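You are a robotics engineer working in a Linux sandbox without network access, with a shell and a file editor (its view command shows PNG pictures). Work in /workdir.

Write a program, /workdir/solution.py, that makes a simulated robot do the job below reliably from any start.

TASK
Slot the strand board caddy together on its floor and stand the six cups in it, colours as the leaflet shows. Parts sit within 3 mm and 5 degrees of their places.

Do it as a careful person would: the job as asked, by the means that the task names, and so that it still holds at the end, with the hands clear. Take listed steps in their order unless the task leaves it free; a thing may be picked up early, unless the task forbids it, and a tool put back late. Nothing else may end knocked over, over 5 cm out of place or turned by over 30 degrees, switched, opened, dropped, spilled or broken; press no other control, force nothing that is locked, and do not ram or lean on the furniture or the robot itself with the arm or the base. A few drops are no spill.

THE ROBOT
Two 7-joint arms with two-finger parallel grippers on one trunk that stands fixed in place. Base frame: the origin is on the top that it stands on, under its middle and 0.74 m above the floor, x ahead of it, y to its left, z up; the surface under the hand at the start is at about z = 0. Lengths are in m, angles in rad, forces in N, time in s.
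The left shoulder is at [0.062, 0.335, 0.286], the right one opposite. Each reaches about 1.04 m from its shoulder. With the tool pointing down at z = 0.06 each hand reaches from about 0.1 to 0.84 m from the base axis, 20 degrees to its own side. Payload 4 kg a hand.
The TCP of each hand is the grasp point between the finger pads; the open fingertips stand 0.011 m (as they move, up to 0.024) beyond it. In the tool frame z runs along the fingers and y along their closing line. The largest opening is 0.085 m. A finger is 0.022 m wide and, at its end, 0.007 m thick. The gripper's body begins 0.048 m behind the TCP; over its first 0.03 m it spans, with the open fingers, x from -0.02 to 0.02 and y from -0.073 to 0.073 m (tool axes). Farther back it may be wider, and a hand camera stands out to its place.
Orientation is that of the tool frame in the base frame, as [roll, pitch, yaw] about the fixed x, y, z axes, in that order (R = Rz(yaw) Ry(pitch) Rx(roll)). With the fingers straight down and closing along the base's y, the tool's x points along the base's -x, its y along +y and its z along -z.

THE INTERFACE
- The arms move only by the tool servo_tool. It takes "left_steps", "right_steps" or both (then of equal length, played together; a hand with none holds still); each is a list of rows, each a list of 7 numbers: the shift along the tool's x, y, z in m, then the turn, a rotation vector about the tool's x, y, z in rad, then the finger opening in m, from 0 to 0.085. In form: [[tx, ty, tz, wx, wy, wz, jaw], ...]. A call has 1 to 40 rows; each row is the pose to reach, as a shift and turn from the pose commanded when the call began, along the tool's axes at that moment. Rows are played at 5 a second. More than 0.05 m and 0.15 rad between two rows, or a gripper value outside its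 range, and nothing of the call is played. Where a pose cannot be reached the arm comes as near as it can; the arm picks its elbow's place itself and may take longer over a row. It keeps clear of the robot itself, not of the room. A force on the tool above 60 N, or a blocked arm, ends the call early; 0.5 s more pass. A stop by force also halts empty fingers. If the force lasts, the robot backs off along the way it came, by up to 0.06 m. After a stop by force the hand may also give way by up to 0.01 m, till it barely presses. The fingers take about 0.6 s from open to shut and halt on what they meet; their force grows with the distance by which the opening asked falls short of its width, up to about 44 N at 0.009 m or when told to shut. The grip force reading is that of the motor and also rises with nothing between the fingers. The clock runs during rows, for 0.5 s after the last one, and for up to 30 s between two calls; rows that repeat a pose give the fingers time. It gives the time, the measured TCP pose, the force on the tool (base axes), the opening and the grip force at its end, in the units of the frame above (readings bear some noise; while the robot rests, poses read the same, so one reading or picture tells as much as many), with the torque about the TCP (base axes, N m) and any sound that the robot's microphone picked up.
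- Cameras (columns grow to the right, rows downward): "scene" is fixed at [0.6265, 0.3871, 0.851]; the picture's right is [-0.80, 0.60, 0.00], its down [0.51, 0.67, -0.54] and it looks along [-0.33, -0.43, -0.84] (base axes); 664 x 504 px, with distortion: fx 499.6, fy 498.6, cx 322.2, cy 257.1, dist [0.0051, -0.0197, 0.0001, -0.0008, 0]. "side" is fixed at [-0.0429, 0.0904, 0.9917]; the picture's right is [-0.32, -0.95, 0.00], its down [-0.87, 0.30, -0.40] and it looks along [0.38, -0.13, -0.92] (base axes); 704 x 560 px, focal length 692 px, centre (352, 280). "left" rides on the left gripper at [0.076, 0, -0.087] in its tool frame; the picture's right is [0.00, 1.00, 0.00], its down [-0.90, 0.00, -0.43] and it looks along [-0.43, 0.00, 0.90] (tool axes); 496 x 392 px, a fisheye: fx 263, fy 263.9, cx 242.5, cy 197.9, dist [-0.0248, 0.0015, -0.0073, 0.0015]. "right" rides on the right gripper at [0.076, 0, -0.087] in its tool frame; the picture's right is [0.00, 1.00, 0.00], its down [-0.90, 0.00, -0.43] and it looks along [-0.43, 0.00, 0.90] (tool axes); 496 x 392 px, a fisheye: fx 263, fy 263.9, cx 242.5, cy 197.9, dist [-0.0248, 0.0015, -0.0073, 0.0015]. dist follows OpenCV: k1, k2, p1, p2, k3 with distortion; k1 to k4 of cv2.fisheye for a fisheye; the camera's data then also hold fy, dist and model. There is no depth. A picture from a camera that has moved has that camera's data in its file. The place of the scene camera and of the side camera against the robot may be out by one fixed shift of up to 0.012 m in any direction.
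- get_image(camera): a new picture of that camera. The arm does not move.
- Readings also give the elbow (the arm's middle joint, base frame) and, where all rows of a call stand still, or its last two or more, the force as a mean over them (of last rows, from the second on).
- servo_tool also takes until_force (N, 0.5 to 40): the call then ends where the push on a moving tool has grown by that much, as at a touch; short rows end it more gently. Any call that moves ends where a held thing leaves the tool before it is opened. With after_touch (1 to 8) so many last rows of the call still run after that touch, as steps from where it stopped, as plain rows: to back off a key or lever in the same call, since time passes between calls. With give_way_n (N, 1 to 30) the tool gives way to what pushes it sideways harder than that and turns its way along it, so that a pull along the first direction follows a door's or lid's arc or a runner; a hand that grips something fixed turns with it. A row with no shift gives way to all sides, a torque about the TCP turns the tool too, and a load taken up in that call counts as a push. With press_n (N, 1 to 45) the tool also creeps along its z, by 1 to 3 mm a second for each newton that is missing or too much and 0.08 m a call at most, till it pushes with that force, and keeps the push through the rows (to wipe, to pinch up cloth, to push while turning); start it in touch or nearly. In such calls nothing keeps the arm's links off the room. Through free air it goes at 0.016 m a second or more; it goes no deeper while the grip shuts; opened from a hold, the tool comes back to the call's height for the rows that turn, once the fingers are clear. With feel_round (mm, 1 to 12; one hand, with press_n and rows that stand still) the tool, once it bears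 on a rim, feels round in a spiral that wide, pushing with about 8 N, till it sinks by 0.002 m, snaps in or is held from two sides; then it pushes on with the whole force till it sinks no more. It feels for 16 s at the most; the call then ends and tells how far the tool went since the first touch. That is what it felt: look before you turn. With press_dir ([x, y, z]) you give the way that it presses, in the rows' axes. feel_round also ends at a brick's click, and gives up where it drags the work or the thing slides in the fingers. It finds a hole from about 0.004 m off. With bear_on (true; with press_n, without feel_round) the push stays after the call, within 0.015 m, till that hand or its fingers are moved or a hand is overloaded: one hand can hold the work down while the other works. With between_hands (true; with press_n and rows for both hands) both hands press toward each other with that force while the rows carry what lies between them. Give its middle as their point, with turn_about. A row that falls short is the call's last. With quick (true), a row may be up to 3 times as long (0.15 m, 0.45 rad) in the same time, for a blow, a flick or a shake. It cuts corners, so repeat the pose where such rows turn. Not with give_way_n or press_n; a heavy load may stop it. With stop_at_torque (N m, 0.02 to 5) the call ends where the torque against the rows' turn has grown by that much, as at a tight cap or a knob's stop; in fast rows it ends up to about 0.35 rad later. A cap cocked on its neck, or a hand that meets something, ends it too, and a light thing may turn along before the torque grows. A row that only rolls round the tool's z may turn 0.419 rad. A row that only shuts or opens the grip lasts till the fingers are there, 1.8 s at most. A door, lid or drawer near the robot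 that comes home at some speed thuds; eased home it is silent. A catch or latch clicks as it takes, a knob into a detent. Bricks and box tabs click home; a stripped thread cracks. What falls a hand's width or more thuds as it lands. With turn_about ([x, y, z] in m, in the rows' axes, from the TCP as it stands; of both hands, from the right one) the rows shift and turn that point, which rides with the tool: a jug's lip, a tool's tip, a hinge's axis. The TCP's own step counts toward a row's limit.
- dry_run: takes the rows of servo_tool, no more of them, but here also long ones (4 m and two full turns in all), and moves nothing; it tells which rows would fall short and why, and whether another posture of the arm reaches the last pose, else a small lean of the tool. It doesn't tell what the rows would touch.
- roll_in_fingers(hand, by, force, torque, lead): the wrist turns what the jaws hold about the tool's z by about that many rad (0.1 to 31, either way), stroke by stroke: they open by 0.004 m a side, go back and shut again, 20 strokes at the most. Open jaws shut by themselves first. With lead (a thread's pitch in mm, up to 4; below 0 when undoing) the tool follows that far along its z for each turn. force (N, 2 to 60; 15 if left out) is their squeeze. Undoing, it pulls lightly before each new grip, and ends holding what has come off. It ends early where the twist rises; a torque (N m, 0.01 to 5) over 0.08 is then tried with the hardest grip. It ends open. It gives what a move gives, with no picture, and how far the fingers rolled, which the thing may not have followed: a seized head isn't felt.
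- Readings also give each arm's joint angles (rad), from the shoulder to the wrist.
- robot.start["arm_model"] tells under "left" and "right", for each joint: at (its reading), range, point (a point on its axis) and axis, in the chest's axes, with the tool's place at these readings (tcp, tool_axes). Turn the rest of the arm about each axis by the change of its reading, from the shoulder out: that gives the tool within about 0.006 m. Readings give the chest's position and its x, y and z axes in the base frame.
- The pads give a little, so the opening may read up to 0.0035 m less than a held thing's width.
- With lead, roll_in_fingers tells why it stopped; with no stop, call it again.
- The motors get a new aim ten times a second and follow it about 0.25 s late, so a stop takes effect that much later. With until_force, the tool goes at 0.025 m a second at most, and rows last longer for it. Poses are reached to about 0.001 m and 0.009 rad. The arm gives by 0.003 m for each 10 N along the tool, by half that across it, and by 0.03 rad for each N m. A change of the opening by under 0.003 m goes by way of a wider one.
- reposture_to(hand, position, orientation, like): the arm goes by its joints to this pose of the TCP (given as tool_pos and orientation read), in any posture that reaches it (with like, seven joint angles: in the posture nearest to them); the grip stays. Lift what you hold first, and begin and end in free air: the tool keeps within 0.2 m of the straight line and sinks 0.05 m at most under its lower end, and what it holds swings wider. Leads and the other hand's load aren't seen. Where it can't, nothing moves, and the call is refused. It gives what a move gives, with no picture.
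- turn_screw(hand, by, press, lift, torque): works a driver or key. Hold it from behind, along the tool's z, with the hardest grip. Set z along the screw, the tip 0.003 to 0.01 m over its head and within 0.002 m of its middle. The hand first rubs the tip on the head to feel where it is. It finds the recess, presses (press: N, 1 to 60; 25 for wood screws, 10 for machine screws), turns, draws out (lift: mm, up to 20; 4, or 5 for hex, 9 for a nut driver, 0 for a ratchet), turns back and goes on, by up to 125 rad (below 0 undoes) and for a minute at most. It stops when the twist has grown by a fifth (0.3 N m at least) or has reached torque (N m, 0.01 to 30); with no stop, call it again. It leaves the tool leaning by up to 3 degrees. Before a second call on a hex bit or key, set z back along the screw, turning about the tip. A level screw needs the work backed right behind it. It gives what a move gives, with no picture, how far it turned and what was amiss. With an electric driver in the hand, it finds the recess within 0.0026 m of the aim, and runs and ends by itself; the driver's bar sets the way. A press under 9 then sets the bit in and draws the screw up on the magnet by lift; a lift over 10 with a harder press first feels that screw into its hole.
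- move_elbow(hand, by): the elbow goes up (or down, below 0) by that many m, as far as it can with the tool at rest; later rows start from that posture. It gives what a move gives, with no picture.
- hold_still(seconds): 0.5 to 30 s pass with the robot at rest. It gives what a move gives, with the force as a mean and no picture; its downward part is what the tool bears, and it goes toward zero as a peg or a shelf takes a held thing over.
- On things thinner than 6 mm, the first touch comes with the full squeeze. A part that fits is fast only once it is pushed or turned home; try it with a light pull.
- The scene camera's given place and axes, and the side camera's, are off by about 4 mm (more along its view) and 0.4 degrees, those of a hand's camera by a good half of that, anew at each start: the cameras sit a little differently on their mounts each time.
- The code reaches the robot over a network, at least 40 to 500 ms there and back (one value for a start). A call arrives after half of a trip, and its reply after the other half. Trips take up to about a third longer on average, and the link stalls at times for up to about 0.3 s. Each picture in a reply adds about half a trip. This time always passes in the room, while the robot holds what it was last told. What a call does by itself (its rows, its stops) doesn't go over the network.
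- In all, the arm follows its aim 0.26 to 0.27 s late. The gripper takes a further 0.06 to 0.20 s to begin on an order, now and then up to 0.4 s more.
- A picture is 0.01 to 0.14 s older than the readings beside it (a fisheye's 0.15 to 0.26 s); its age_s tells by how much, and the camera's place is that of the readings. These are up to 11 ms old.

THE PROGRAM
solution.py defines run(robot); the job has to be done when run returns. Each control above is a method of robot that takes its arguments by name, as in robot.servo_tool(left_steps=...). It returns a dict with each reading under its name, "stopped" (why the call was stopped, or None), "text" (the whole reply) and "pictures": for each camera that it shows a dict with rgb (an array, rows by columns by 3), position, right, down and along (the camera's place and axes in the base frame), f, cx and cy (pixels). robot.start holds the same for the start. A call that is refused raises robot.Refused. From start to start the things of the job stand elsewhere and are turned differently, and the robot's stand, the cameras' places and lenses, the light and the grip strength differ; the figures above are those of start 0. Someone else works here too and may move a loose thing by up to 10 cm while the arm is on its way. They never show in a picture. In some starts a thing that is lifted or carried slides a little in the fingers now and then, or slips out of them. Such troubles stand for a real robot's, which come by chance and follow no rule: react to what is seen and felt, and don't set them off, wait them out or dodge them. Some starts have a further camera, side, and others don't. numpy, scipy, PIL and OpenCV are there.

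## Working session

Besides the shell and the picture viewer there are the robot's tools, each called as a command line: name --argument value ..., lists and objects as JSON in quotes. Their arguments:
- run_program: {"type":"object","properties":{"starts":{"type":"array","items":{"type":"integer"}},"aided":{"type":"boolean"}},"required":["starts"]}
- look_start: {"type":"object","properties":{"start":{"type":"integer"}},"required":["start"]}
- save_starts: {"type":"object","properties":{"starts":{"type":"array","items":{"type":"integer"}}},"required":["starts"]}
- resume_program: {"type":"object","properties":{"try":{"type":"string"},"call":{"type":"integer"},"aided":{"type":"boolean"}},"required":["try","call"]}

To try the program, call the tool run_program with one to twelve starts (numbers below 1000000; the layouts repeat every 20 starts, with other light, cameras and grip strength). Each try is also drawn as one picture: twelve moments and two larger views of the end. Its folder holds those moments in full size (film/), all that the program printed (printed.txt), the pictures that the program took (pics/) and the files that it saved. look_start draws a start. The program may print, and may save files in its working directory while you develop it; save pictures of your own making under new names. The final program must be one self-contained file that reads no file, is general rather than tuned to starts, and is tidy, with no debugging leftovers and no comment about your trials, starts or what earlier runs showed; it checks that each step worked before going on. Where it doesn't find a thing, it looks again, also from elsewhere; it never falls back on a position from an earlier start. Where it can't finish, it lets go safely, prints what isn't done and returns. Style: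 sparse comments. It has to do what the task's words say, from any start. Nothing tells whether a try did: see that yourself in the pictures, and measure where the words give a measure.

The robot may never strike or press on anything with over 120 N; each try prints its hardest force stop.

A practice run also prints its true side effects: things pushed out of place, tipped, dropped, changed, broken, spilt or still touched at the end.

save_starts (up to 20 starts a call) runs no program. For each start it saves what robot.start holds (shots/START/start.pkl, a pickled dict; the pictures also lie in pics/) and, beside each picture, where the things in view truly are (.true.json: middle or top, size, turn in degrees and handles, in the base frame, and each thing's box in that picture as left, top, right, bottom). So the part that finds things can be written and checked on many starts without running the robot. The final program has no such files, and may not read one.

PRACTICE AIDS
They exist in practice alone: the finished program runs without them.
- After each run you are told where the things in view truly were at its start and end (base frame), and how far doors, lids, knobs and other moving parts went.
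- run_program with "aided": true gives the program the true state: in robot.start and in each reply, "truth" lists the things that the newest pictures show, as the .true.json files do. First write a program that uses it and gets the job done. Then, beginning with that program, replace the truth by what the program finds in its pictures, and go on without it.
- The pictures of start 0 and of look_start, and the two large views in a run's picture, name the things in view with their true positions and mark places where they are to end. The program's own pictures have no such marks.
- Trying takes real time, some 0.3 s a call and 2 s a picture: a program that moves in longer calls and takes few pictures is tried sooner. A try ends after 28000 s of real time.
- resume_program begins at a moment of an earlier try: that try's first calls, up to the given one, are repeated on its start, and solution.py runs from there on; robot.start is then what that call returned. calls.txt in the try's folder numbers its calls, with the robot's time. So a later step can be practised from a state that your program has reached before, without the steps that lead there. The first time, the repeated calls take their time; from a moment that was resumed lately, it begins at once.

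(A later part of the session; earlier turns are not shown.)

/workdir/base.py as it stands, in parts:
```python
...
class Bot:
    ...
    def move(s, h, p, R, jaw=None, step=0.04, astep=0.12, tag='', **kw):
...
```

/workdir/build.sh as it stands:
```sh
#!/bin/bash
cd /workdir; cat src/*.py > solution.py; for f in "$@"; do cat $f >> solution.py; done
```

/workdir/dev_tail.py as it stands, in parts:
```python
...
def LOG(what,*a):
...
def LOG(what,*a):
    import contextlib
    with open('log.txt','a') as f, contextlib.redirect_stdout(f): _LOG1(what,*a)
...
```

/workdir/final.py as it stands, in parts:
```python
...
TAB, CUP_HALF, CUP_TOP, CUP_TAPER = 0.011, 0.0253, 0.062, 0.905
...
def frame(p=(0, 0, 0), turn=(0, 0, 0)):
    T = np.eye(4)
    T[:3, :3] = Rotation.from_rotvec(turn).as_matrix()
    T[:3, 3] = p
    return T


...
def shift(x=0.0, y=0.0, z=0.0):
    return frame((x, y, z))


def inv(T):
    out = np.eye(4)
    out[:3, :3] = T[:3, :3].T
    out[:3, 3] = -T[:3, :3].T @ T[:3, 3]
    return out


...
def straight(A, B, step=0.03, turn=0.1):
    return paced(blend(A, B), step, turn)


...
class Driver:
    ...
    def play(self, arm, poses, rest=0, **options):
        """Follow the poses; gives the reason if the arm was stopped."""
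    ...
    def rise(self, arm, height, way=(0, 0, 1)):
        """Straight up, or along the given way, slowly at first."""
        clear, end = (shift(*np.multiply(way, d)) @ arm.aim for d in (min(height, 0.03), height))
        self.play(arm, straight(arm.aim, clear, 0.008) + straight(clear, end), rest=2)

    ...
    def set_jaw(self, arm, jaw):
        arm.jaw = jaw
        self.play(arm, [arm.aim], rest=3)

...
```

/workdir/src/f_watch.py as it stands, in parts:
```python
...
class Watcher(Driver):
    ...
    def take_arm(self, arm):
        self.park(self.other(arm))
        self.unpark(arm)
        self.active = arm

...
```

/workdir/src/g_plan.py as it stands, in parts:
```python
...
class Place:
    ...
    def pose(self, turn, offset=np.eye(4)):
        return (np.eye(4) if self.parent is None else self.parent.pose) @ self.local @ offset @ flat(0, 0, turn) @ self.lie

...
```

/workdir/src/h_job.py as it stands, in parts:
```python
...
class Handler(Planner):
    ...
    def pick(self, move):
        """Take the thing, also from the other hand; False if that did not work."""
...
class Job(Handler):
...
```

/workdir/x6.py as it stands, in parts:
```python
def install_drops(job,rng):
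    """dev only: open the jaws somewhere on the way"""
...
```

run_program --starts '[334,234,34,248,354,374,340,341,342,343,344,345]'

```text
start 334: the program ran to its end; ended at 805 s after 321 calls; force stops 0; side effects: none; picture: runs/048_start334/film.png
truly, at the start (base frame, m): caddy floor middle [0.418, 0.238, 0.006], turned -177.0 degrees; caddy side middle [0.152, 0.629, 0.034], turned -117.0 degrees; caddy side middle [0.249, 0.58, 0.034], turned -117.0 degrees; cross board middle [0.184, 0.612, 0.028], turned -117.0 degrees; cross board middle [0.217, 0.596, 0.028], turned -117.0 degrees; cross board middle [0.281, 0.564, 0.028], turned -117.0 degrees; cross board middle [0.313, 0.548, 0.028], turned -117.0 degrees; handle board middle [0.345, 0.532, 0.066], turned -117.0 degrees; red parts cup middle [0.063, 0.123, 0.031], turned -99.0 degrees; red parts cup middle [0.209, 0.022, 0.031], turned 74.0 degrees; yellow parts cup middle [0.562, -0.028, 0.031], turned 1.0 degrees; yellow parts cup middle [0.471, 0.038, 0.031], turned 135.0 degrees; blue parts cup middle [0.239, 0.107, 0.031], turned 36.0 degrees; blue parts cup middle [0.211, 0.23, 0.031], turned -100.0 degrees; spacer sleeve middle [0.385, -0.115, 0.011], turned -90.0 degrees; spacer sleeve middle [0.33, -0.115, 0.011], turned -90.0 degrees
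truly, at the end (base frame, m): caddy floor middle [0.418, 0.237, 0.006], turned -177.0 degrees; caddy side middle [0.421, 0.174, 0.029], turned -177.0 degrees; caddy side middle [0.414, 0.3, 0.029], turned -177.0 degrees; cross board middle [0.386, 0.235, 0.034], turned 93.0 degrees; cross board middle [0.449, 0.239, 0.034], turned 93.0 degrees; cross board middle [0.512, 0.243, 0.034], turned -87.0 degrees; cross board middle [0.323, 0.232, 0.034], turned 93.0 degrees; handle board middle [0.418, 0.237, 0.072], turned -177.0 degrees; red parts cup middle [0.479, 0.272, 0.043], turned 3.0 degrees; red parts cup middle [0.357, 0.201, 0.043], turned 93.0 degrees; yellow parts cup middle [0.417, 0.269, 0.043], turned 3.0 degrees; yellow parts cup middle [0.42, 0.206, 0.043], turned -177.0 degrees; blue parts cup middle [0.354, 0.265, 0.043], turned 93.0 degrees; blue parts cup middle [0.484, 0.21, 0.043], turned -87.0 degrees; caddy leaflet middle [0.679, 0.259, 0.133], turned -90.0 degrees; spacer sleeve middle [0.385, -0.115, 0.011], turned -90.0 degrees
The caddy is together and the six cups stand in it.

start 234: the program ran to its end; ended at 1228 s after 417 calls; force stops 0; side effects: none; picture: runs/048_start234/film.png
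truly, at the start (base frame, m): caddy floor middle [0.418, 0.238, 0.006], turned -177.0 degrees; caddy side middle [0.152, 0.629, 0.034], turned -117.0 degrees; caddy side middle [0.249, 0.58, 0.034], turned -117.0 degrees; cross board middle [0.184, 0.612, 0.028], turned -117.0 degrees; cross board middle [0.217, 0.596, 0.028], turned -117.0 degrees; cross board middle [0.281, 0.564, 0.028], turned -117.0 degrees; cross board middle [0.313, 0.548, 0.028], turned -117.0 degrees; handle board middle [0.345, 0.532, 0.066], turned -117.0 degrees; red parts cup middle [0.063, 0.123, 0.031], turned -99.0 degrees; red parts cup middle [0.209, 0.022, 0.031], turned 74.0 degrees; yellow parts cup middle [0.562, -0.028, 0.031], turned 1.0 degrees; yellow parts cup middle [0.471, 0.038, 0.031], turned 135.0 degrees; blue parts cup middle [0.239, 0.107, 0.031], turned 36.0 degrees; blue parts cup middle [0.211, 0.23, 0.031], turned -100.0 degrees; slotted board holder middle [0.249, 0.58, 0.011], turned -117.0 degrees; spacer sleeve middle [0.385, -0.115, 0.011], turned -90.0 degrees
truly, at the end (base frame, m): caddy floor middle [0.424, 0.233, 0.006], turned -176.0 degrees; caddy side middle [0.427, 0.169, 0.029], turned -176.0 degrees; caddy side middle [0.42, 0.295, 0.029], turned -176.0 degrees; cross board middle [0.392, 0.23, 0.034], turned 93.0 degrees; cross board middle [0.455, 0.234, 0.034], turned 93.0 degrees; cross board middle [0.518, 0.238, 0.034], turned -87.0 degrees; cross board middle [0.329, 0.226, 0.034], turned 93.0 degrees; handle board middle [0.424, 0.232, 0.072], turned -177.0 degrees; red parts cup middle [0.485, 0.268, 0.043], turned 4.0 degrees; red parts cup middle [0.363, 0.197, 0.043], turned 94.0 degrees; yellow parts cup middle [0.422,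 0.264, 0.043], turned 5.0 degrees; yellow parts cup middle [0.425, 0.201, 0.043], turned -176.0 degrees; blue parts cup middle [0.361, 0.259, 0.043], turned 93.0 degrees; blue parts cup middle [0.489, 0.205, 0.043], turned 4.0 degrees; caddy leaflet middle [0.679, 0.259, 0.133], turned -90.0 degrees; spacer sleeve middle [0.385, -0.115, 0.011], turned -90.0 degrees
The caddy is together and the six cups stand in it.

start 34: the program ran to its end; ended at 728 s after 303 calls; force stops 0; side effects: none; picture: runs/048_start34/film.png
truly, at the start (base frame, m): caddy floor middle [0.418, 0.238, 0.006], turned -177.0 degrees; caddy side middle [0.152, 0.629, 0.034], turned -117.0 degrees; caddy side middle [0.249, 0.58, 0.034], turned -117.0 degrees; cross board middle [0.184, 0.612, 0.028], turned -117.0 degrees; cross board middle [0.217, 0.596, 0.028], turned -117.0 degrees; cross board middle [0.281, 0.564, 0.028], turned -117.0 degrees; cross board middle [0.313, 0.548, 0.028], turned -117.0 degrees; handle board middle [0.345, 0.532, 0.066], turned -117.0 degrees; red parts cup middle [0.063, 0.123, 0.031], turned -99.0 degrees; red parts cup middle [0.209, 0.022, 0.031], turned 74.0 degrees; yellow parts cup middle [0.562, -0.028, 0.031], turned 1.0 degrees; yellow parts cup middle [0.471, 0.038, 0.031], turned 135.0 degrees; blue parts cup middle [0.239, 0.107, 0.031], turned 36.0 degrees; blue parts cup middle [0.211, 0.23, 0.031], turned -100.0 degrees; slotted board holder middle [0.249, 0.58, 0.011], turned -117.0 degrees; spacer sleeve middle [0.385, -0.115, 0.011], turned -90.0 degrees
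truly, at the end (base frame, m): caddy floor middle [0.42, 0.238, 0.006], turned -176.0 degrees; caddy side middle [0.424, 0.175, 0.029], turned -176.0 degrees; caddy side middle [0.416, 0.301, 0.029], turned -176.0 degrees; cross board middle [0.388, 0.236, 0.034], turned 94.0 degrees; cross board middle [0.451, 0.24, 0.034], turned 94.0 degrees; cross board middle [0.514, 0.244, 0.034], turned -86.0 degrees; cross board middle [0.325, 0.232, 0.034], turned 94.0 degrees; handle board middle [0.42, 0.238, 0.072], turned -176.0 degrees; red parts cup middle [0.481, 0.273, 0.043], turned 4.0 degrees; red parts cup middle [0.36, 0.202, 0.043], turned 94.0 degrees; yellow parts cup middle [0.422, 0.206, 0.043], turned 4.0 degrees; yellow parts cup middle [0.418, 0.269, 0.043], turned -176.0 degrees; blue parts cup middle [0.355, 0.265, 0.043], turned 94.0 degrees; blue parts cup middle [0.486, 0.209, 0.043], turned -86.0 degrees; caddy leaflet middle [0.679, 0.259, 0.133], turned -90.0 degrees; spacer sleeve middle [0.385, -0.115, 0.011], turned -90.0 degrees
The caddy is together and the six cups stand in it.

start 248: the program ran to its end; ended at 753 s after 305 calls; force stops 0; side effects: none; picture: runs/048_start248/film.png
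truly, at the start (base frame, m): caddy floor middle [0.386, -0.038, 0.006], turned 86.0 degrees; caddy side middle [0.241, 0.257, 0.034], turned -69.0 degrees; caddy side middle [0.342, 0.296, 0.034], turned -69.0 degrees; cross board middle [0.275, 0.27, 0.028], turned -69.0 degrees; cross board middle [0.309, 0.283, 0.028], turned -69.0 degrees; cross board middle [0.376, 0.308, 0.028], turned -69.0 degrees; cross board middle [0.41, 0.321, 0.028], turned -69.0 degrees; handle board middle [0.443, 0.334, 0.066], turned -69.0 degrees; red parts cup middle [0.534, -0.29, 0.031], turned 157.0 degrees; red parts cup middle [0.401, -0.332, 0.031], turned 61.0 degrees; yellow parts cup middle [0.2, 0.014, 0.031], turned 37.0 degrees; yellow parts cup middle [0.053, -0.17, 0.031], turned 173.0 degrees; blue parts cup middle [0.429, -0.239, 0.031], turned 151.0 degrees; blue parts cup middle [0.096, -0.03, 0.031], turned 163.0 degrees; spacer sleeve middle [0.385, -0.415, 0.011], turned -90.0 degrees; caddy leaflet middle [0.636, 0.078, 0.133], turned -87.0 degrees
truly, at the end (base frame, m): caddy floor middle [0.385, -0.034, 0.006], turned 86.0 degrees; caddy side middle [0.323, -0.03, 0.029], turned -94.0 degrees; caddy side middle [0.448, -0.039, 0.029], turned -94.0 degrees; cross board middle [0.379, -0.129, 0.034], turned 176.0 degrees; cross board middle [0.384, -0.066, 0.034], turned 176.0 degrees; cross board middle [0.388, -0.003, 0.034], turned 176.0 degrees; cross board middle [0.393, 0.06, 0.034], turned 176.0 degrees; handle board middle [0.386, -0.034, 0.072], turned -94.0 degrees; red parts cup middle [0.36, 0.031, 0.043], turned 176.0 degrees; red parts cup middle [0.412, -0.099, 0.043], turned 86.0 degrees; yellow parts cup middle [0.416, -0.036,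 0.043], turned 86.0 degrees; yellow parts cup middle [0.354, -0.033, 0.043], turned 176.0 degrees; blue parts cup middle [0.422, 0.026, 0.043], turned 176.0 degrees; blue parts cup middle [0.35, -0.094, 0.043], turned 176.0 degrees; caddy leaflet middle [0.636, 0.078, 0.133], turned -87.0 degrees; spacer sleeve middle [0.385, -0.415, 0.011], turned -90.0 degrees
The caddy is together and the six cups stand in it.

start 354: the program ran to its end; ended at 777 s after 293 calls; force stops 0; side effects: none; picture: runs/048_start354/film.png
truly, at the start (base frame, m): caddy floor middle [0.418, 0.239, 0.006], turned -177.0 degrees; caddy side middle [0.152, 0.629, 0.034], turned -117.0 degrees; caddy side middle [0.248, 0.58, 0.034], turned -117.0 degrees; cross board middle [0.184, 0.612, 0.028], turned -117.0 degrees; cross board middle [0.216, 0.596, 0.028], turned -117.0 degrees; cross board middle [0.281, 0.564, 0.028], turned -117.0 degrees; cross board middle [0.313, 0.548, 0.028], turned -117.0 degrees; handle board middle [0.345, 0.532, 0.066], turned -117.0 degrees; red parts cup middle [0.063, 0.123, 0.031], turned -99.0 degrees; red parts cup middle [0.209, 0.022, 0.031], turned 74.0 degrees; yellow parts cup middle [0.562, -0.028, 0.031], turned 1.0 degrees; yellow parts cup middle [0.471, 0.038, 0.031], turned 135.0 degrees; blue parts cup middle [0.239, 0.107, 0.031], turned 36.0 degrees; blue parts cup middle [0.211, 0.23, 0.031], turned -100.0 degrees; spacer sleeve middle [0.385, -0.115, 0.011], turned -90.0 degrees; spacer sleeve middle [0.33, -0.115, 0.011], turned -90.0 degrees
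truly, at the end (base frame, m): caddy floor middle [0.417, 0.239, 0.006], turned -177.0 degrees; caddy side middle [0.421, 0.176, 0.029], turned -177.0 degrees; caddy side middle [0.414, 0.302, 0.029], turned -177.0 degrees; cross board middle [0.386, 0.237, 0.034], turned 93.0 degrees; cross board middle [0.449, 0.241, 0.034], turned 93.0 degrees; cross board middle [0.512, 0.244, 0.034], turned -87.0 degrees; cross board middle [0.323, 0.234, 0.034], turned 93.0 degrees; handle board middle [0.417, 0.239, 0.072], turned -177.0 degrees; red parts cup middle [0.477, 0.274, 0.043], turned 3.0 degrees; red parts cup middle [0.357, 0.203, 0.043], turned 94.0 degrees; yellow parts cup middle [0.419, 0.206, 0.043], turned 4.0 degrees; yellow parts cup middle [0.415, 0.271, 0.043], turned -176.0 degrees; blue parts cup middle [0.353, 0.266, 0.043], turned 93.0 degrees; blue parts cup middle [0.483, 0.211, 0.043], turned -87.0 degrees; caddy leaflet middle [0.679, 0.26, 0.133], turned -90.0 degrees; spacer sleeve middle [0.385, -0.115, 0.011], turned -90.0 degrees
The caddy is together and the six cups stand in it.

start 374: the program ran to its end; ended at 749 s after 302 calls; force stops 0; side effects: none; picture: runs/048_start374/film.png
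truly, at the start (base frame, m): caddy floor middle [0.418, 0.238, 0.006], turned -177.0 degrees; caddy side middle [0.152, 0.629, 0.034], turned -117.0 degrees; caddy side middle [0.249, 0.58, 0.034], turned -117.0 degrees; cross board middle [0.184, 0.612, 0.028], turned -117.0 degrees; cross board middle [0.217, 0.596, 0.028], turned -117.0 degrees; cross board middle [0.281, 0.564, 0.028], turned -117.0 degrees; cross board middle [0.313, 0.548, 0.028], turned -117.0 degrees; handle board middle [0.345, 0.532, 0.066], turned -117.0 degrees; red parts cup middle [0.063, 0.123, 0.031], turned -99.0 degrees; red parts cup middle [0.209, 0.022, 0.031], turned 74.0 degrees; yellow parts cup middle [0.562, -0.028, 0.031], turned 1.0 degrees; yellow parts cup middle [0.471, 0.038, 0.031], turned 135.0 degrees; blue parts cup middle [0.239, 0.107, 0.031], turned 36.0 degrees; blue parts cup middle [0.211, 0.23, 0.031], turned -100.0 degrees; slotted board holder middle [0.249, 0.58, 0.011], turned -117.0 degrees; spacer sleeve middle [0.385, -0.115, 0.011], turned -90.0 degrees
truly, at the end (base frame, m): caddy floor middle [0.417, 0.239, 0.006], turned -177.0 degrees; caddy side middle [0.421, 0.176, 0.029], turned -177.0 degrees; caddy side middle [0.414, 0.302, 0.029], turned -177.0 degrees; cross board middle [0.386, 0.237, 0.034], turned 93.0 degrees; cross board middle [0.449, 0.241, 0.034], turned 93.0 degrees; cross board middle [0.512, 0.244, 0.034], turned -87.0 degrees; cross board middle [0.323, 0.233, 0.034], turned 93.0 degrees; handle board middle [0.418, 0.238, 0.072], turned -176.0 degrees; red parts cup middle [0.479, 0.275, 0.043], turned 3.0 degrees; red parts cup middle [0.356, 0.203, 0.043], turned 93.0 degrees; yellow parts cup middle [0.418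, 0.207, 0.043], turned 3.0 degrees; yellow parts cup middle [0.416, 0.27, 0.043], turned -177.0 degrees; blue parts cup middle [0.353, 0.267, 0.043], turned 93.0 degrees; blue parts cup middle [0.482, 0.211, 0.043], turned -87.0 degrees; caddy leaflet middle [0.679, 0.259, 0.133], turned -90.0 degrees; spacer sleeve middle [0.385, -0.115, 0.011], turned -90.0 degrees
The caddy is together and the six cups stand in it.

start 340: the program ran to its end; ended at 727 s after 299 calls; force stops 0; side effects: none; picture: runs/048_start340/film.png
truly, at the start (base frame, m): caddy floor middle [0.215, -0.099, 0.006], turned -10.0 degrees; caddy side middle [0.305, 0.167, 0.034], turned -87.0 degrees; caddy side middle [0.413, 0.172, 0.034], turned -87.0 degrees; cross board middle [0.341, 0.169, 0.028], turned -87.0 degrees; cross board middle [0.377, 0.171, 0.028], turned -87.0 degrees; cross board middle [0.448, 0.174, 0.028], turned -87.0 degrees; cross board middle [0.484, 0.176, 0.028], turned -87.0 degrees; handle board middle [0.52, 0.178, 0.066], turned -87.0 degrees; red parts cup middle [0.45, -0.012, 0.031], turned -160.0 degrees; red parts cup middle [0.352, -0.28, 0.031], turned -129.0 degrees; yellow parts cup middle [0.523, -0.374, 0.031], turned -163.0 degrees; yellow parts cup middle [0.297, -0.401, 0.031], turned -74.0 degrees; blue parts cup middle [0.501, -0.25, 0.031], turned 157.0 degrees; blue parts cup middle [0.413, -0.142, 0.031], turned -156.0 degrees; slotted board holder middle [0.413, 0.172, 0.011], turned -87.0 degrees; caddy leaflet middle [0.679, -0.05, 0.133], turned -91.0 degrees
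truly, at the end (base frame, m): caddy floor middle [0.222, -0.102, 0.006], turned -9.0 degrees; caddy side middle [0.232, -0.04, 0.029], turned -9.0 degrees; caddy side middle [0.212, -0.164, 0.029], turned 171.0 degrees; cross board middle [0.315, -0.117, 0.034], turned -99.0 degrees; cross board middle [0.253, -0.107, 0.034], turned -99.0 degrees; cross board middle [0.191, -0.097, 0.034], turned -99.0 degrees; cross board middle [0.128, -0.087, 0.034], turned -99.0 degrees; handle board middle [0.222, -0.102, 0.072], turned 171.0 degrees; red parts cup middle [0.155, -0.123, 0.043], turned 171.0 degrees; red parts cup middle [0.29, -0.081, 0.043], turned -99.0 degrees; yellow parts cup middle [0.227, -0.072, 0.043], turned -99.0 degrees; yellow parts cup middle [0.218, -0.133, 0.043], turned -99.0 degrees; blue parts cup middle [0.164, -0.061, 0.043], turned -99.0 degrees; blue parts cup middle [0.277, -0.144, 0.043], turned 171.0 degrees; slotted board holder middle [0.413, 0.172, 0.011], turned -87.0 degrees
The caddy is together and the six cups stand in it.

start 341: the program ran to its end; ended at 697 s after 292 calls; force stops 0; side effects: none; picture: runs/048_start341/film.png
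truly, at the start (base frame, m): caddy floor middle [0.375, -0.048, 0.006], turned 79.0 degrees; caddy side middle [0.249, 0.245, 0.034], turned -94.0 degrees; caddy side middle [0.357, 0.238, 0.034], turned -94.0 degrees; cross board middle [0.285, 0.243, 0.028], turned -94.0 degrees; cross board middle [0.321, 0.24, 0.028], turned -94.0 degrees; cross board middle [0.393, 0.235, 0.028], turned -94.0 degrees; cross board middle [0.429, 0.233, 0.028], turned -94.0 degrees; handle board middle [0.465, 0.23, 0.066], turned -94.0 degrees; red parts cup middle [0.437, -0.41, 0.031], turned 43.0 degrees; red parts cup middle [0.127, -0.116, 0.031], turned 116.0 degrees; yellow parts cup middle [0.301, -0.227, 0.031], turned -161.0 degrees; yellow parts cup middle [0.251, -0.356, 0.031], turned 126.0 degrees; blue parts cup middle [0.44, -0.292, 0.031], turned 30.0 degrees; blue parts cup middle [0.136, -0.248, 0.031], turned -160.0 degrees; slotted board holder middle [0.357, 0.238, 0.011], turned -94.0 degrees; caddy leaflet middle [0.61, -0.074, 0.133], turned -91.0 degrees
truly, at the end (base frame, m): caddy floor middle [0.375, -0.047, 0.006], turned 79.0 degrees; caddy side middle [0.313, -0.035, 0.029], turned -101.0 degrees; caddy side middle [0.437, -0.058, 0.029], turned -101.0 degrees; cross board middle [0.357, -0.139, 0.034], turned 169.0 degrees; cross board middle [0.369, -0.077, 0.034], turned 169.0 degrees; cross board middle [0.381, -0.015, 0.034], turned 169.0 degrees; cross board middle [0.392, 0.046, 0.034], turned 169.0 degrees; handle board middle [0.375, -0.046, 0.072], turned -101.0 degrees; red parts cup middle [0.395, -0.115, 0.043], turned 80.0 degrees; red parts cup middle [0.356, 0.021, 0.043], turned 79.0 degrees; yellow parts cup middle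 [0.344, -0.041, 0.043], turned 169.0 degrees; yellow parts cup middle [0.407, -0.053, 0.043], turned 169.0 degrees; blue parts cup middle [0.333, -0.102, 0.043], turned 79.0 degrees; blue parts cup middle [0.418, 0.009, 0.043], turned -101.0 degrees; caddy leaflet middle [0.61, -0.074, 0.133], turned -91.0 degrees; slotted board holder middle [0.357, 0.238, 0.011], turned -94.0 degrees
The caddy is together and the six cups stand in it.

start 342: the program ran to its end; ended at 908 s after 359 calls; force stops 0; side effects: none; picture: runs/048_start342/film.png
truly, at the start (base frame, m): caddy floor middle [0.315, -0.15, 0.006], turned -90.0 degrees; caddy side middle [0.159, 0.162, 0.034], turned -87.0 degrees; caddy side middle [0.267, 0.168, 0.034], turned -87.0 degrees; cross board middle [0.195, 0.164, 0.028], turned -87.0 degrees; cross board middle [0.231, 0.166, 0.028], turned -87.0 degrees; cross board middle [0.303, 0.17, 0.028], turned -87.0 degrees; cross board middle [0.339, 0.173, 0.028], turned -87.0 degrees; handle board middle [0.375, 0.175, 0.066], turned -87.0 degrees; red parts cup middle [0.171, -0.203, 0.031], turned -60.0 degrees; red parts cup middle [0.254, -0.382, 0.031], turned -91.0 degrees; yellow parts cup middle [0.404, -0.523, 0.031], turned 57.0 degrees; yellow parts cup middle [0.267, -0.463, 0.031], turned -77.0 degrees; blue parts cup middle [0.444, -0.218, 0.031], turned 93.0 degrees; blue parts cup middle [0.457, -0.371, 0.031], turned -22.0 degrees; caddy leaflet middle [0.598, -0.088, 0.133], turned -92.0 degrees; slotted board holder middle [0.267, 0.168, 0.011], turned -87.0 degrees
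truly, at the end (base frame, m): caddy floor middle [0.314, -0.154, 0.006], turned -89.0 degrees; caddy side middle [0.251, -0.155, 0.029], turned -90.0 degrees; caddy side middle [0.377, -0.153, 0.029], turned -89.0 degrees; cross board middle [0.313, -0.122, 0.034], turned -179.0 degrees; cross board middle [0.314, -0.248, 0.034], turned -180.0 degrees; cross board middle [0.314, -0.185, 0.034], turned -180.0 degrees; cross board middle [0.313, -0.059, 0.034], turned -180.0 degrees; handle board middle [0.313, -0.154, 0.072], turned -90.0 degrees; red parts cup middle [0.28, -0.093, 0.043], turned -89.0 degrees; red parts cup middle [0.346, -0.217, 0.043], turned -89.0 degrees; yellow parts cup middle [0.345, -0.154, 0.043], turned 91.0 degrees; yellow parts cup middle [0.282, -0.155, 0.043], turned -90.0 degrees; blue parts cup middle [0.345, -0.091, 0.043], turned 90.0 degrees; blue parts cup middle [0.283, -0.218, 0.043], turned 91.0 degrees; caddy leaflet middle [0.598, -0.088, 0.133], turned -92.0 degrees; slotted board holder middle [0.268, 0.168, 0.011], turned -87.0 degrees
The caddy is together and the six cups stand in it.

start 343: the program ran to its end; ended at 696 s after 294 calls; force stops 0; side effects: none; picture: runs/048_start343/film.png
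truly, at the start (base frame, m): caddy floor middle [0.415, -0.224, 0.006], turned -17.0 degrees; caddy side middle [0.148, 0.127, 0.034], turned -106.0 degrees; caddy side middle [0.252, 0.098, 0.034], turned -106.0 degrees; cross board middle [0.183, 0.117, 0.028], turned -106.0 degrees; cross board middle [0.217, 0.107, 0.028], turned -106.0 degrees; cross board middle [0.287, 0.088, 0.028], turned -106.0 degrees; cross board middle [0.321, 0.078, 0.028], turned -106.0 degrees; handle board middle [0.356, 0.068, 0.066], turned -106.0 degrees; red parts cup middle [0.209, -0.11, 0.031], turned 138.0 degrees; red parts cup middle [0.231, -0.394, 0.031], turned 144.0 degrees; yellow parts cup middle [0.352, -0.423, 0.031], turned 17.0 degrees; yellow parts cup middle [0.284, -0.517, 0.031], turned -168.0 degrees; blue parts cup middle [0.466, -0.387, 0.031], turned 89.0 degrees; blue parts cup middle [0.376, -0.538, 0.031], turned 132.0 degrees; spacer sleeve middle [0.385, -0.615, 0.011], turned -90.0 degrees; spacer sleeve middle [0.33, -0.615, 0.011], turned -90.0 degrees
truly, at the end (base frame, m): caddy floor middle [0.415, -0.223, 0.006], turned -17.0 degrees; caddy side middle [0.397, -0.283, 0.029], turned 163.0 degrees; caddy side middle [0.433, -0.162, 0.029], turned -17.0 degrees; cross board middle [0.445, -0.231, 0.034], turned -107.0 degrees; cross board middle [0.385, -0.213, 0.034], turned -107.0 degrees; cross board middle [0.324, -0.195, 0.034], turned -107.0 degrees; cross board middle [0.505, -0.25, 0.034], turned -107.0 degrees; handle board middle [0.415, -0.222, 0.072], turned 163.0 degrees; red parts cup middle [0.347, -0.236, 0.043], turned -16.0 degrees; red parts cup middle [0.485, -0.21, 0.043], turned 164.0 degrees; yellow parts cup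 middle [0.406, -0.253, 0.043], turned 75.0 degrees; yellow parts cup middle [0.425, -0.192, 0.043], turned -106.0 degrees; blue parts cup middle [0.467, -0.272, 0.043], turned 74.0 degrees; blue parts cup middle [0.365, -0.175, 0.043], turned 164.0 degrees; caddy leaflet middle [0.672, -0.236, 0.133], turned -88.0 degrees
The caddy is together and the six cups stand in it.

start 344: the program ran to its end; ended at 720 s after 299 calls; force stops 0; side effects: none; picture: runs/048_start344/film.png
truly, at the start (base frame, m): caddy floor middle [0.339, -0.183, 0.006], turned -103.0 degrees; caddy side middle [0.244, 0.091, 0.034], turned -73.0 degrees; caddy side middle [0.347, 0.123, 0.034], turned -73.0 degrees; cross board middle [0.278, 0.102, 0.028], turned -73.0 degrees; cross board middle [0.312, 0.113, 0.028], turned -73.0 degrees; cross board middle [0.381, 0.134, 0.028], turned -73.0 degrees; cross board middle [0.415, 0.145, 0.028], turned -73.0 degrees; handle board middle [0.45, 0.156, 0.066], turned -73.0 degrees; red parts cup middle [0.288, -0.53, 0.031], turned -53.0 degrees; red parts cup middle [0.581, -0.464, 0.031], turned 8.0 degrees; yellow parts cup middle [0.093, -0.188, 0.031], turned -104.0 degrees; yellow parts cup middle [0.161, -0.392, 0.031], turned -154.0 degrees; blue parts cup middle [0.48, -0.375, 0.031], turned -86.0 degrees; blue parts cup middle [0.323, -0.429, 0.031], turned 117.0 degrees; caddy leaflet middle [0.67, -0.192, 0.133], turned -91.0 degrees; slotted board holder middle [0.347, 0.123, 0.011], turned -73.0 degrees
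truly, at the end (base frame, m): caddy floor middle [0.337, -0.183, 0.006], turned -103.0 degrees; caddy side middle [0.398, -0.198, 0.029], turned -103.0 degrees; caddy side middle [0.275, -0.169, 0.029], turned -103.0 degrees; cross board middle [0.358, -0.091, 0.034], turned -13.0 degrees; cross board middle [0.343, -0.153, 0.034], turned -13.0 degrees; cross board middle [0.329, -0.214, 0.034], turned -13.0 degrees; cross board middle [0.314, -0.275, 0.034], turned -13.0 degrees; handle board middle [0.336, -0.183, 0.072], turned -103.0 degrees; red parts cup middle [0.353, -0.251, 0.043], turned -13.0 degrees; red parts cup middle [0.32, -0.114, 0.043], turned 76.0 degrees; yellow parts cup middle [0.305, -0.176, 0.043], turned -103.0 degrees; yellow parts cup middle [0.366, -0.189, 0.043], turned -103.0 degrees; blue parts cup middle [0.381, -0.13, 0.043], turned -14.0 degrees; blue parts cup middle [0.291, -0.237, 0.043], turned 167.0 degrees; caddy leaflet middle [0.67, -0.192, 0.133], turned -91.0 degrees; slotted board holder middle [0.346, 0.123, 0.011], turned -73.0 degrees
The caddy is together and the six cups stand in it.

start 345: the program ran to its end; ended at 815 s after 355 calls; force stops 0; side effects: none; picture: runs/048_start345/film.png
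truly, at the start (base frame, m): caddy floor middle [0.338, 0.013, 0.006], turned -95.0 degrees; caddy side middle [0.206, 0.332, 0.034], turned -103.0 degrees; caddy side middle [0.311, 0.307, 0.034], turned -103.0 degrees; cross board middle [0.241, 0.324, 0.028], turned -103.0 degrees; cross board middle [0.276, 0.315, 0.028], turned -103.0 degrees; cross board middle [0.346, 0.298, 0.028], turned -103.0 degrees; cross board middle [0.381, 0.29, 0.028], turned -103.0 degrees; handle board middle [0.416, 0.282, 0.066], turned -103.0 degrees; red parts cup middle [0.157, -0.057, 0.031], turned 54.0 degrees; red parts cup middle [0.428, -0.327, 0.031], turned -82.0 degrees; yellow parts cup middle [0.538, -0.316, 0.031], turned 94.0 degrees; yellow parts cup middle [0.334, -0.267, 0.031], turned -165.0 degrees; blue parts cup middle [0.437, -0.213, 0.031], turned -107.0 degrees; blue parts cup middle [0.225, -0.218, 0.031], turned -111.0 degrees; slotted board holder middle [0.311, 0.307, 0.011], turned -103.0 degrees; caddy leaflet middle [0.625, -0.003, 0.133], turned -82.0 degrees
truly, at the end (base frame, m): caddy floor middle [0.339, 0.011, 0.006], turned -95.0 degrees; caddy side middle [0.277, 0.017, 0.029], turned -95.0 degrees; caddy side middle [0.402, 0.005, 0.029], turned -95.0 degrees; cross board middle [0.331, -0.082, 0.034], turned -5.0 degrees; cross board middle [0.337, -0.02, 0.034], turned 175.0 degrees; cross board middle [0.343, 0.043, 0.034], turned 175.0 degrees; cross board middle [0.349, 0.106, 0.034], turned 175.0 degrees; handle board middle [0.34, 0.011, 0.072], turned -95.0 degrees; red parts cup middle [0.365, -0.053, 0.043], turned -5.0 degrees; red parts cup middle [0.314, 0.076, 0.043], turned -6.0 degrees; yellow parts cup middle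 [0.307, 0.015, 0.043], turned 175.0 degrees; yellow parts cup middle [0.371, 0.008, 0.043], turned -95.0 degrees; blue parts cup middle [0.302, -0.048, 0.043], turned -95.0 degrees; blue parts cup middle [0.376, 0.071, 0.043], turned -95.0 degrees; caddy leaflet middle [0.625, -0.003, 0.133], turned -82.0 degrees; slotted board holder middle [0.311, 0.307, 0.011], turned -103.0 degrees
The caddy is together and the six cups stand in it.
```

```bash
cd /workdir && cp -r src bak/src_048 && for d in runs/048_*; do echo "$d: $(grep -c '==' $d/log.txt) moves"; grep -h "NOTE\|STOP\|TROUBLE\|amiss" $d/log.txt | grep -v "reposture" | cut -c1-170 | head -14; done; cat x6.py
```

```text
runs/048_start234: 21 moves
   keep#1 NOTE rack end 0.11 0.67
796 STOP stopped in row 13 (right hand): the held thing left the tool; the commanded pose is now the measured one op 0.0 [205.9 205.1 140. ]
796 NOTE recover the blue cup slipped out of the right hand
830 NOTE found blue cup 1.89 [139. 130.  25.] [-0.9  -0.44  0.04] spot [206. 205.  30.]
899 STOP stopped in row 17 (right hand): the held thing left the tool; the commanded pose is now the measured one op 0.0 [218.9  13.2  73.3]
899 NOTE recover the blue cup slipped out of the right hand
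930 NOTE found blue cup 1.80 [100.  48.  26.] [-0.99 -0.14 -0.01] spot [170.  51.  30.]
1042 NOTE recover there is no way to the blue cup
runs/048_start248: 15 moves
   keep#1 NOTE rack end 0.37 0.47
   keep#2 NOTE rack end 0.47 0.43
   keep#3 NOTE rack end 0.43 0.54
   keep#4 NOTE rack end 0.54 0.61
runs/048_start334: 16 moves
427 STOP stopped in row 13 (left hand): the held thing left the tool; the commanded pose is now the measured one op 0.0 [152.2 629.1 189.9]
427 NOTE recover the handle board slipped out of the left hand
453 NOTE found handle board 1.61 [152. 627.  66.] [0. 0. 1.] spot [152. 628.  30.]
721 amiss rack 0.5885286783042394 0.5276315789473685
runs/048_start34: 15 moves
   keep#1 NOTE rack end 0.24 0.45
   keep#2 NOTE rack end 0.45 0.60
runs/048_start340: 15 moves
runs/048_start341: 14 moves
runs/048_start342: 17 moves
517 STOP stopped in row 13 (right hand): the held thing left the tool; the commanded pose is now the measured one op 0.3 [ 291.7 -458.2  141.6]
517 NOTE recover the yellow cup slipped out of the right hand
545 NOTE found yellow cup 1.82 [ 329. -525.   27.] [ 0.02 -1.    0.02] spot [ 291. -457.   30.]
runs/048_start343: 15 moves
   keep#1 NOTE rack end 0.55 0.62
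runs/048_start344: 14 moves
runs/048_start345: 17 moves
200 STOP stopped in row 9 (right hand): the held thing left the tool; the commanded pose is now the measured one op 0.0 [320.  155.4 187.7]
200 NOTE recover the cross board slipped out of the right hand
224 NOTE found cross board 1.54 [281. 251.  44.] [-0. -0.  1.] spot [288. 239.  30.]
292 NOTE pivoted 0.0 [-0.2 -0.6 -0.5 -5.1  9.7  3.5]
runs/048_start354: 14 moves
runs/048_start374: 14 moves
   keep#1 NOTE rack end 0.08 0.54
   keep#2 NOTE rack end 0.54 0.82

def install_drops(job,rng):
    """dev only: open the jaws somewhere on the way"""
    job.drop=False
    glide=Job.glide
    def dropping(self,arm,poses):
        poses=list(poses)
        if not (self.drop and arm.held and len(poses)>3): return glide(self,arm,poses)
        self.drop=False
        k=int(rng.integers(0,len(poses)))
        if arm.held.kind=='cup' and rng.random()<0.75:
            poses=poses[:k+1]; glide(self,arm,poses)
            for lean in rng.permutation([0.8,-0.8]):
                goal=raised(arm.aim,0.03)@frame(turn=(0,lean,0))
                if self.travel(arm,goal): break
            poses=[arm.aim]; k=1
        poses+=poses[-1:]*7
        part=poses[:k+6]
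        for a in range(0,len(part),40):
            rows=[[*map(float,twist(inv(arm.aim)@T)),float(min(0.085,arm.grip.width+0.01) if k-1<=a+i<=k+2 else 0)] for i,T in enumerate(part[a:a+40])]
            st=self.note(self.robot.servo_tool(**{arm.name+'_steps':rows})); arm.aim=arm.pose if st else part[a:a+40][-1]
            if st: break
        LOG('say','NOTE dropped',str(arm.held),k,len(poses)-7,mm(poses[k])[:3],'now',mm(arm.pose)[:3],(st or '')[:50])
        self.note(self.robot.servo_tool(**{arm.name+'_steps':[[0.0]*7]*4}))
        self.check_holds(arm,part)
    Job.glide=dropping

_run6=run
def run(robot):
    n=which_start(robot); seed=int(abs(robot.start['left_force'][0])*10+robot.start['pictures']['scene']['rgb'].sum())%100000
    rng=np.random.default_rng(seed)
    stages={int(rng.integers(0,8)),*map(int,rng.choice([1,2,3,4,5,6],2,replace=False)+100)}; count={'b':0,'c':100}; seen=set()
    put=Job.put
    def counted(self,move):
        if not hasattr(self,'drop'): install_drops(self,rng)
        key='c' if move.body.kind=='cup' else 'b'
        if (move.body,move.body.kind=='handle' and move.place.parent is self.floor) not in seen:
            seen.add((move.body,move.body.kind=='handle' and move.place.parent is self.floor))
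            self.drop=count[key]+(key=='c') in stages; count[key]+=1
        put(self,move)
    Job.put=counted
    _run6(robot)
```

```bash
cd /workdir && cat > x12.py <<'E'

_run12=run
def run(robot):
    """dev only: topple the handle board unnoticed; first try end-to-end grips on fallen cups"""
    seed=int(abs(robot.start['left_force'][0])*10+robot.start['pictures']['scene']['rgb'].sum())%100000
    rng=np.random.default_rng(seed); fell={}; once=[1]
    plan,fill,find,put=Job.plan,Job.fill,Job.find_fallen,Job.put
    def planned(self,bodies,places,grips=None,turns=None):
        b=bodies[0] if bodies else None
        if grips and b.kind=='cup' and b in fell and np.linalg.norm(b.middle-fell[b])<0.006 and abs(b.pose[2,2])<0.5:
            grips=[g for g in grips if g.width==CUP_TOP]
        return plan(self,bodies,places,grips,turns)
    def found(self,arm,body,spots):
        find(self,arm,body,spots); fell.setdefault(body,body.middle)
    def filled(self,kind,colour,places):
        body=self.found.boards[-1]
        if kind=='handle' and once[0] and (move:=self.plan([body],places)):
            once[0]=0; local=body.local; arm=move.arm
            self.take_arm(arm)
            if self.pick(move):
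                was=self.rack.pose@local; s=np.sign(local[1,3])*rng.choice([1,1,-1]); tilt=rng.uniform(0.2,0.35)
                slot=self.rack.pose@shift(*local[:3,3])
                goal=slot@shift(0,-s*0.008,0.03)@frame(turn=(s*tilt,0,0))@inv(slot)@was@inv(body.local)
                self.play(arm,straight(arm.aim,goal,0.01,0.05),rest=2)
                arm.held=None; body.parent,body.local=self.rack,local
                self.set_jaw(arm,0.03); self.rise(arm,0.08,-arm.aim[:3,2])
                LOG('say','NOTE toppled the handle',s,tilt)
        return fill(self,kind,colour,places)
    stages=set(map(int,rng.choice(6,2,replace=False))); seen=[]
    def counted(self,move):
        if not hasattr(self,'drop'): install_drops(self,rng)
        if move.body.kind=='cup' and move.body not in seen:
            self.drop=len(seen) in stages; seen.append(move.body)
        put(self,move)
    Job.plan,Job.fill,Job.find_fallen,Job.put=planned,filled,found,counted
    _run12(robot)
E
sed -n '1,/^_run6/p' x6.py | head -n -1 > x6a.py; ./build.sh dev_tail.py x6a.py x12.py && python -c "import solution" && echo ok
```

```text
ok
```

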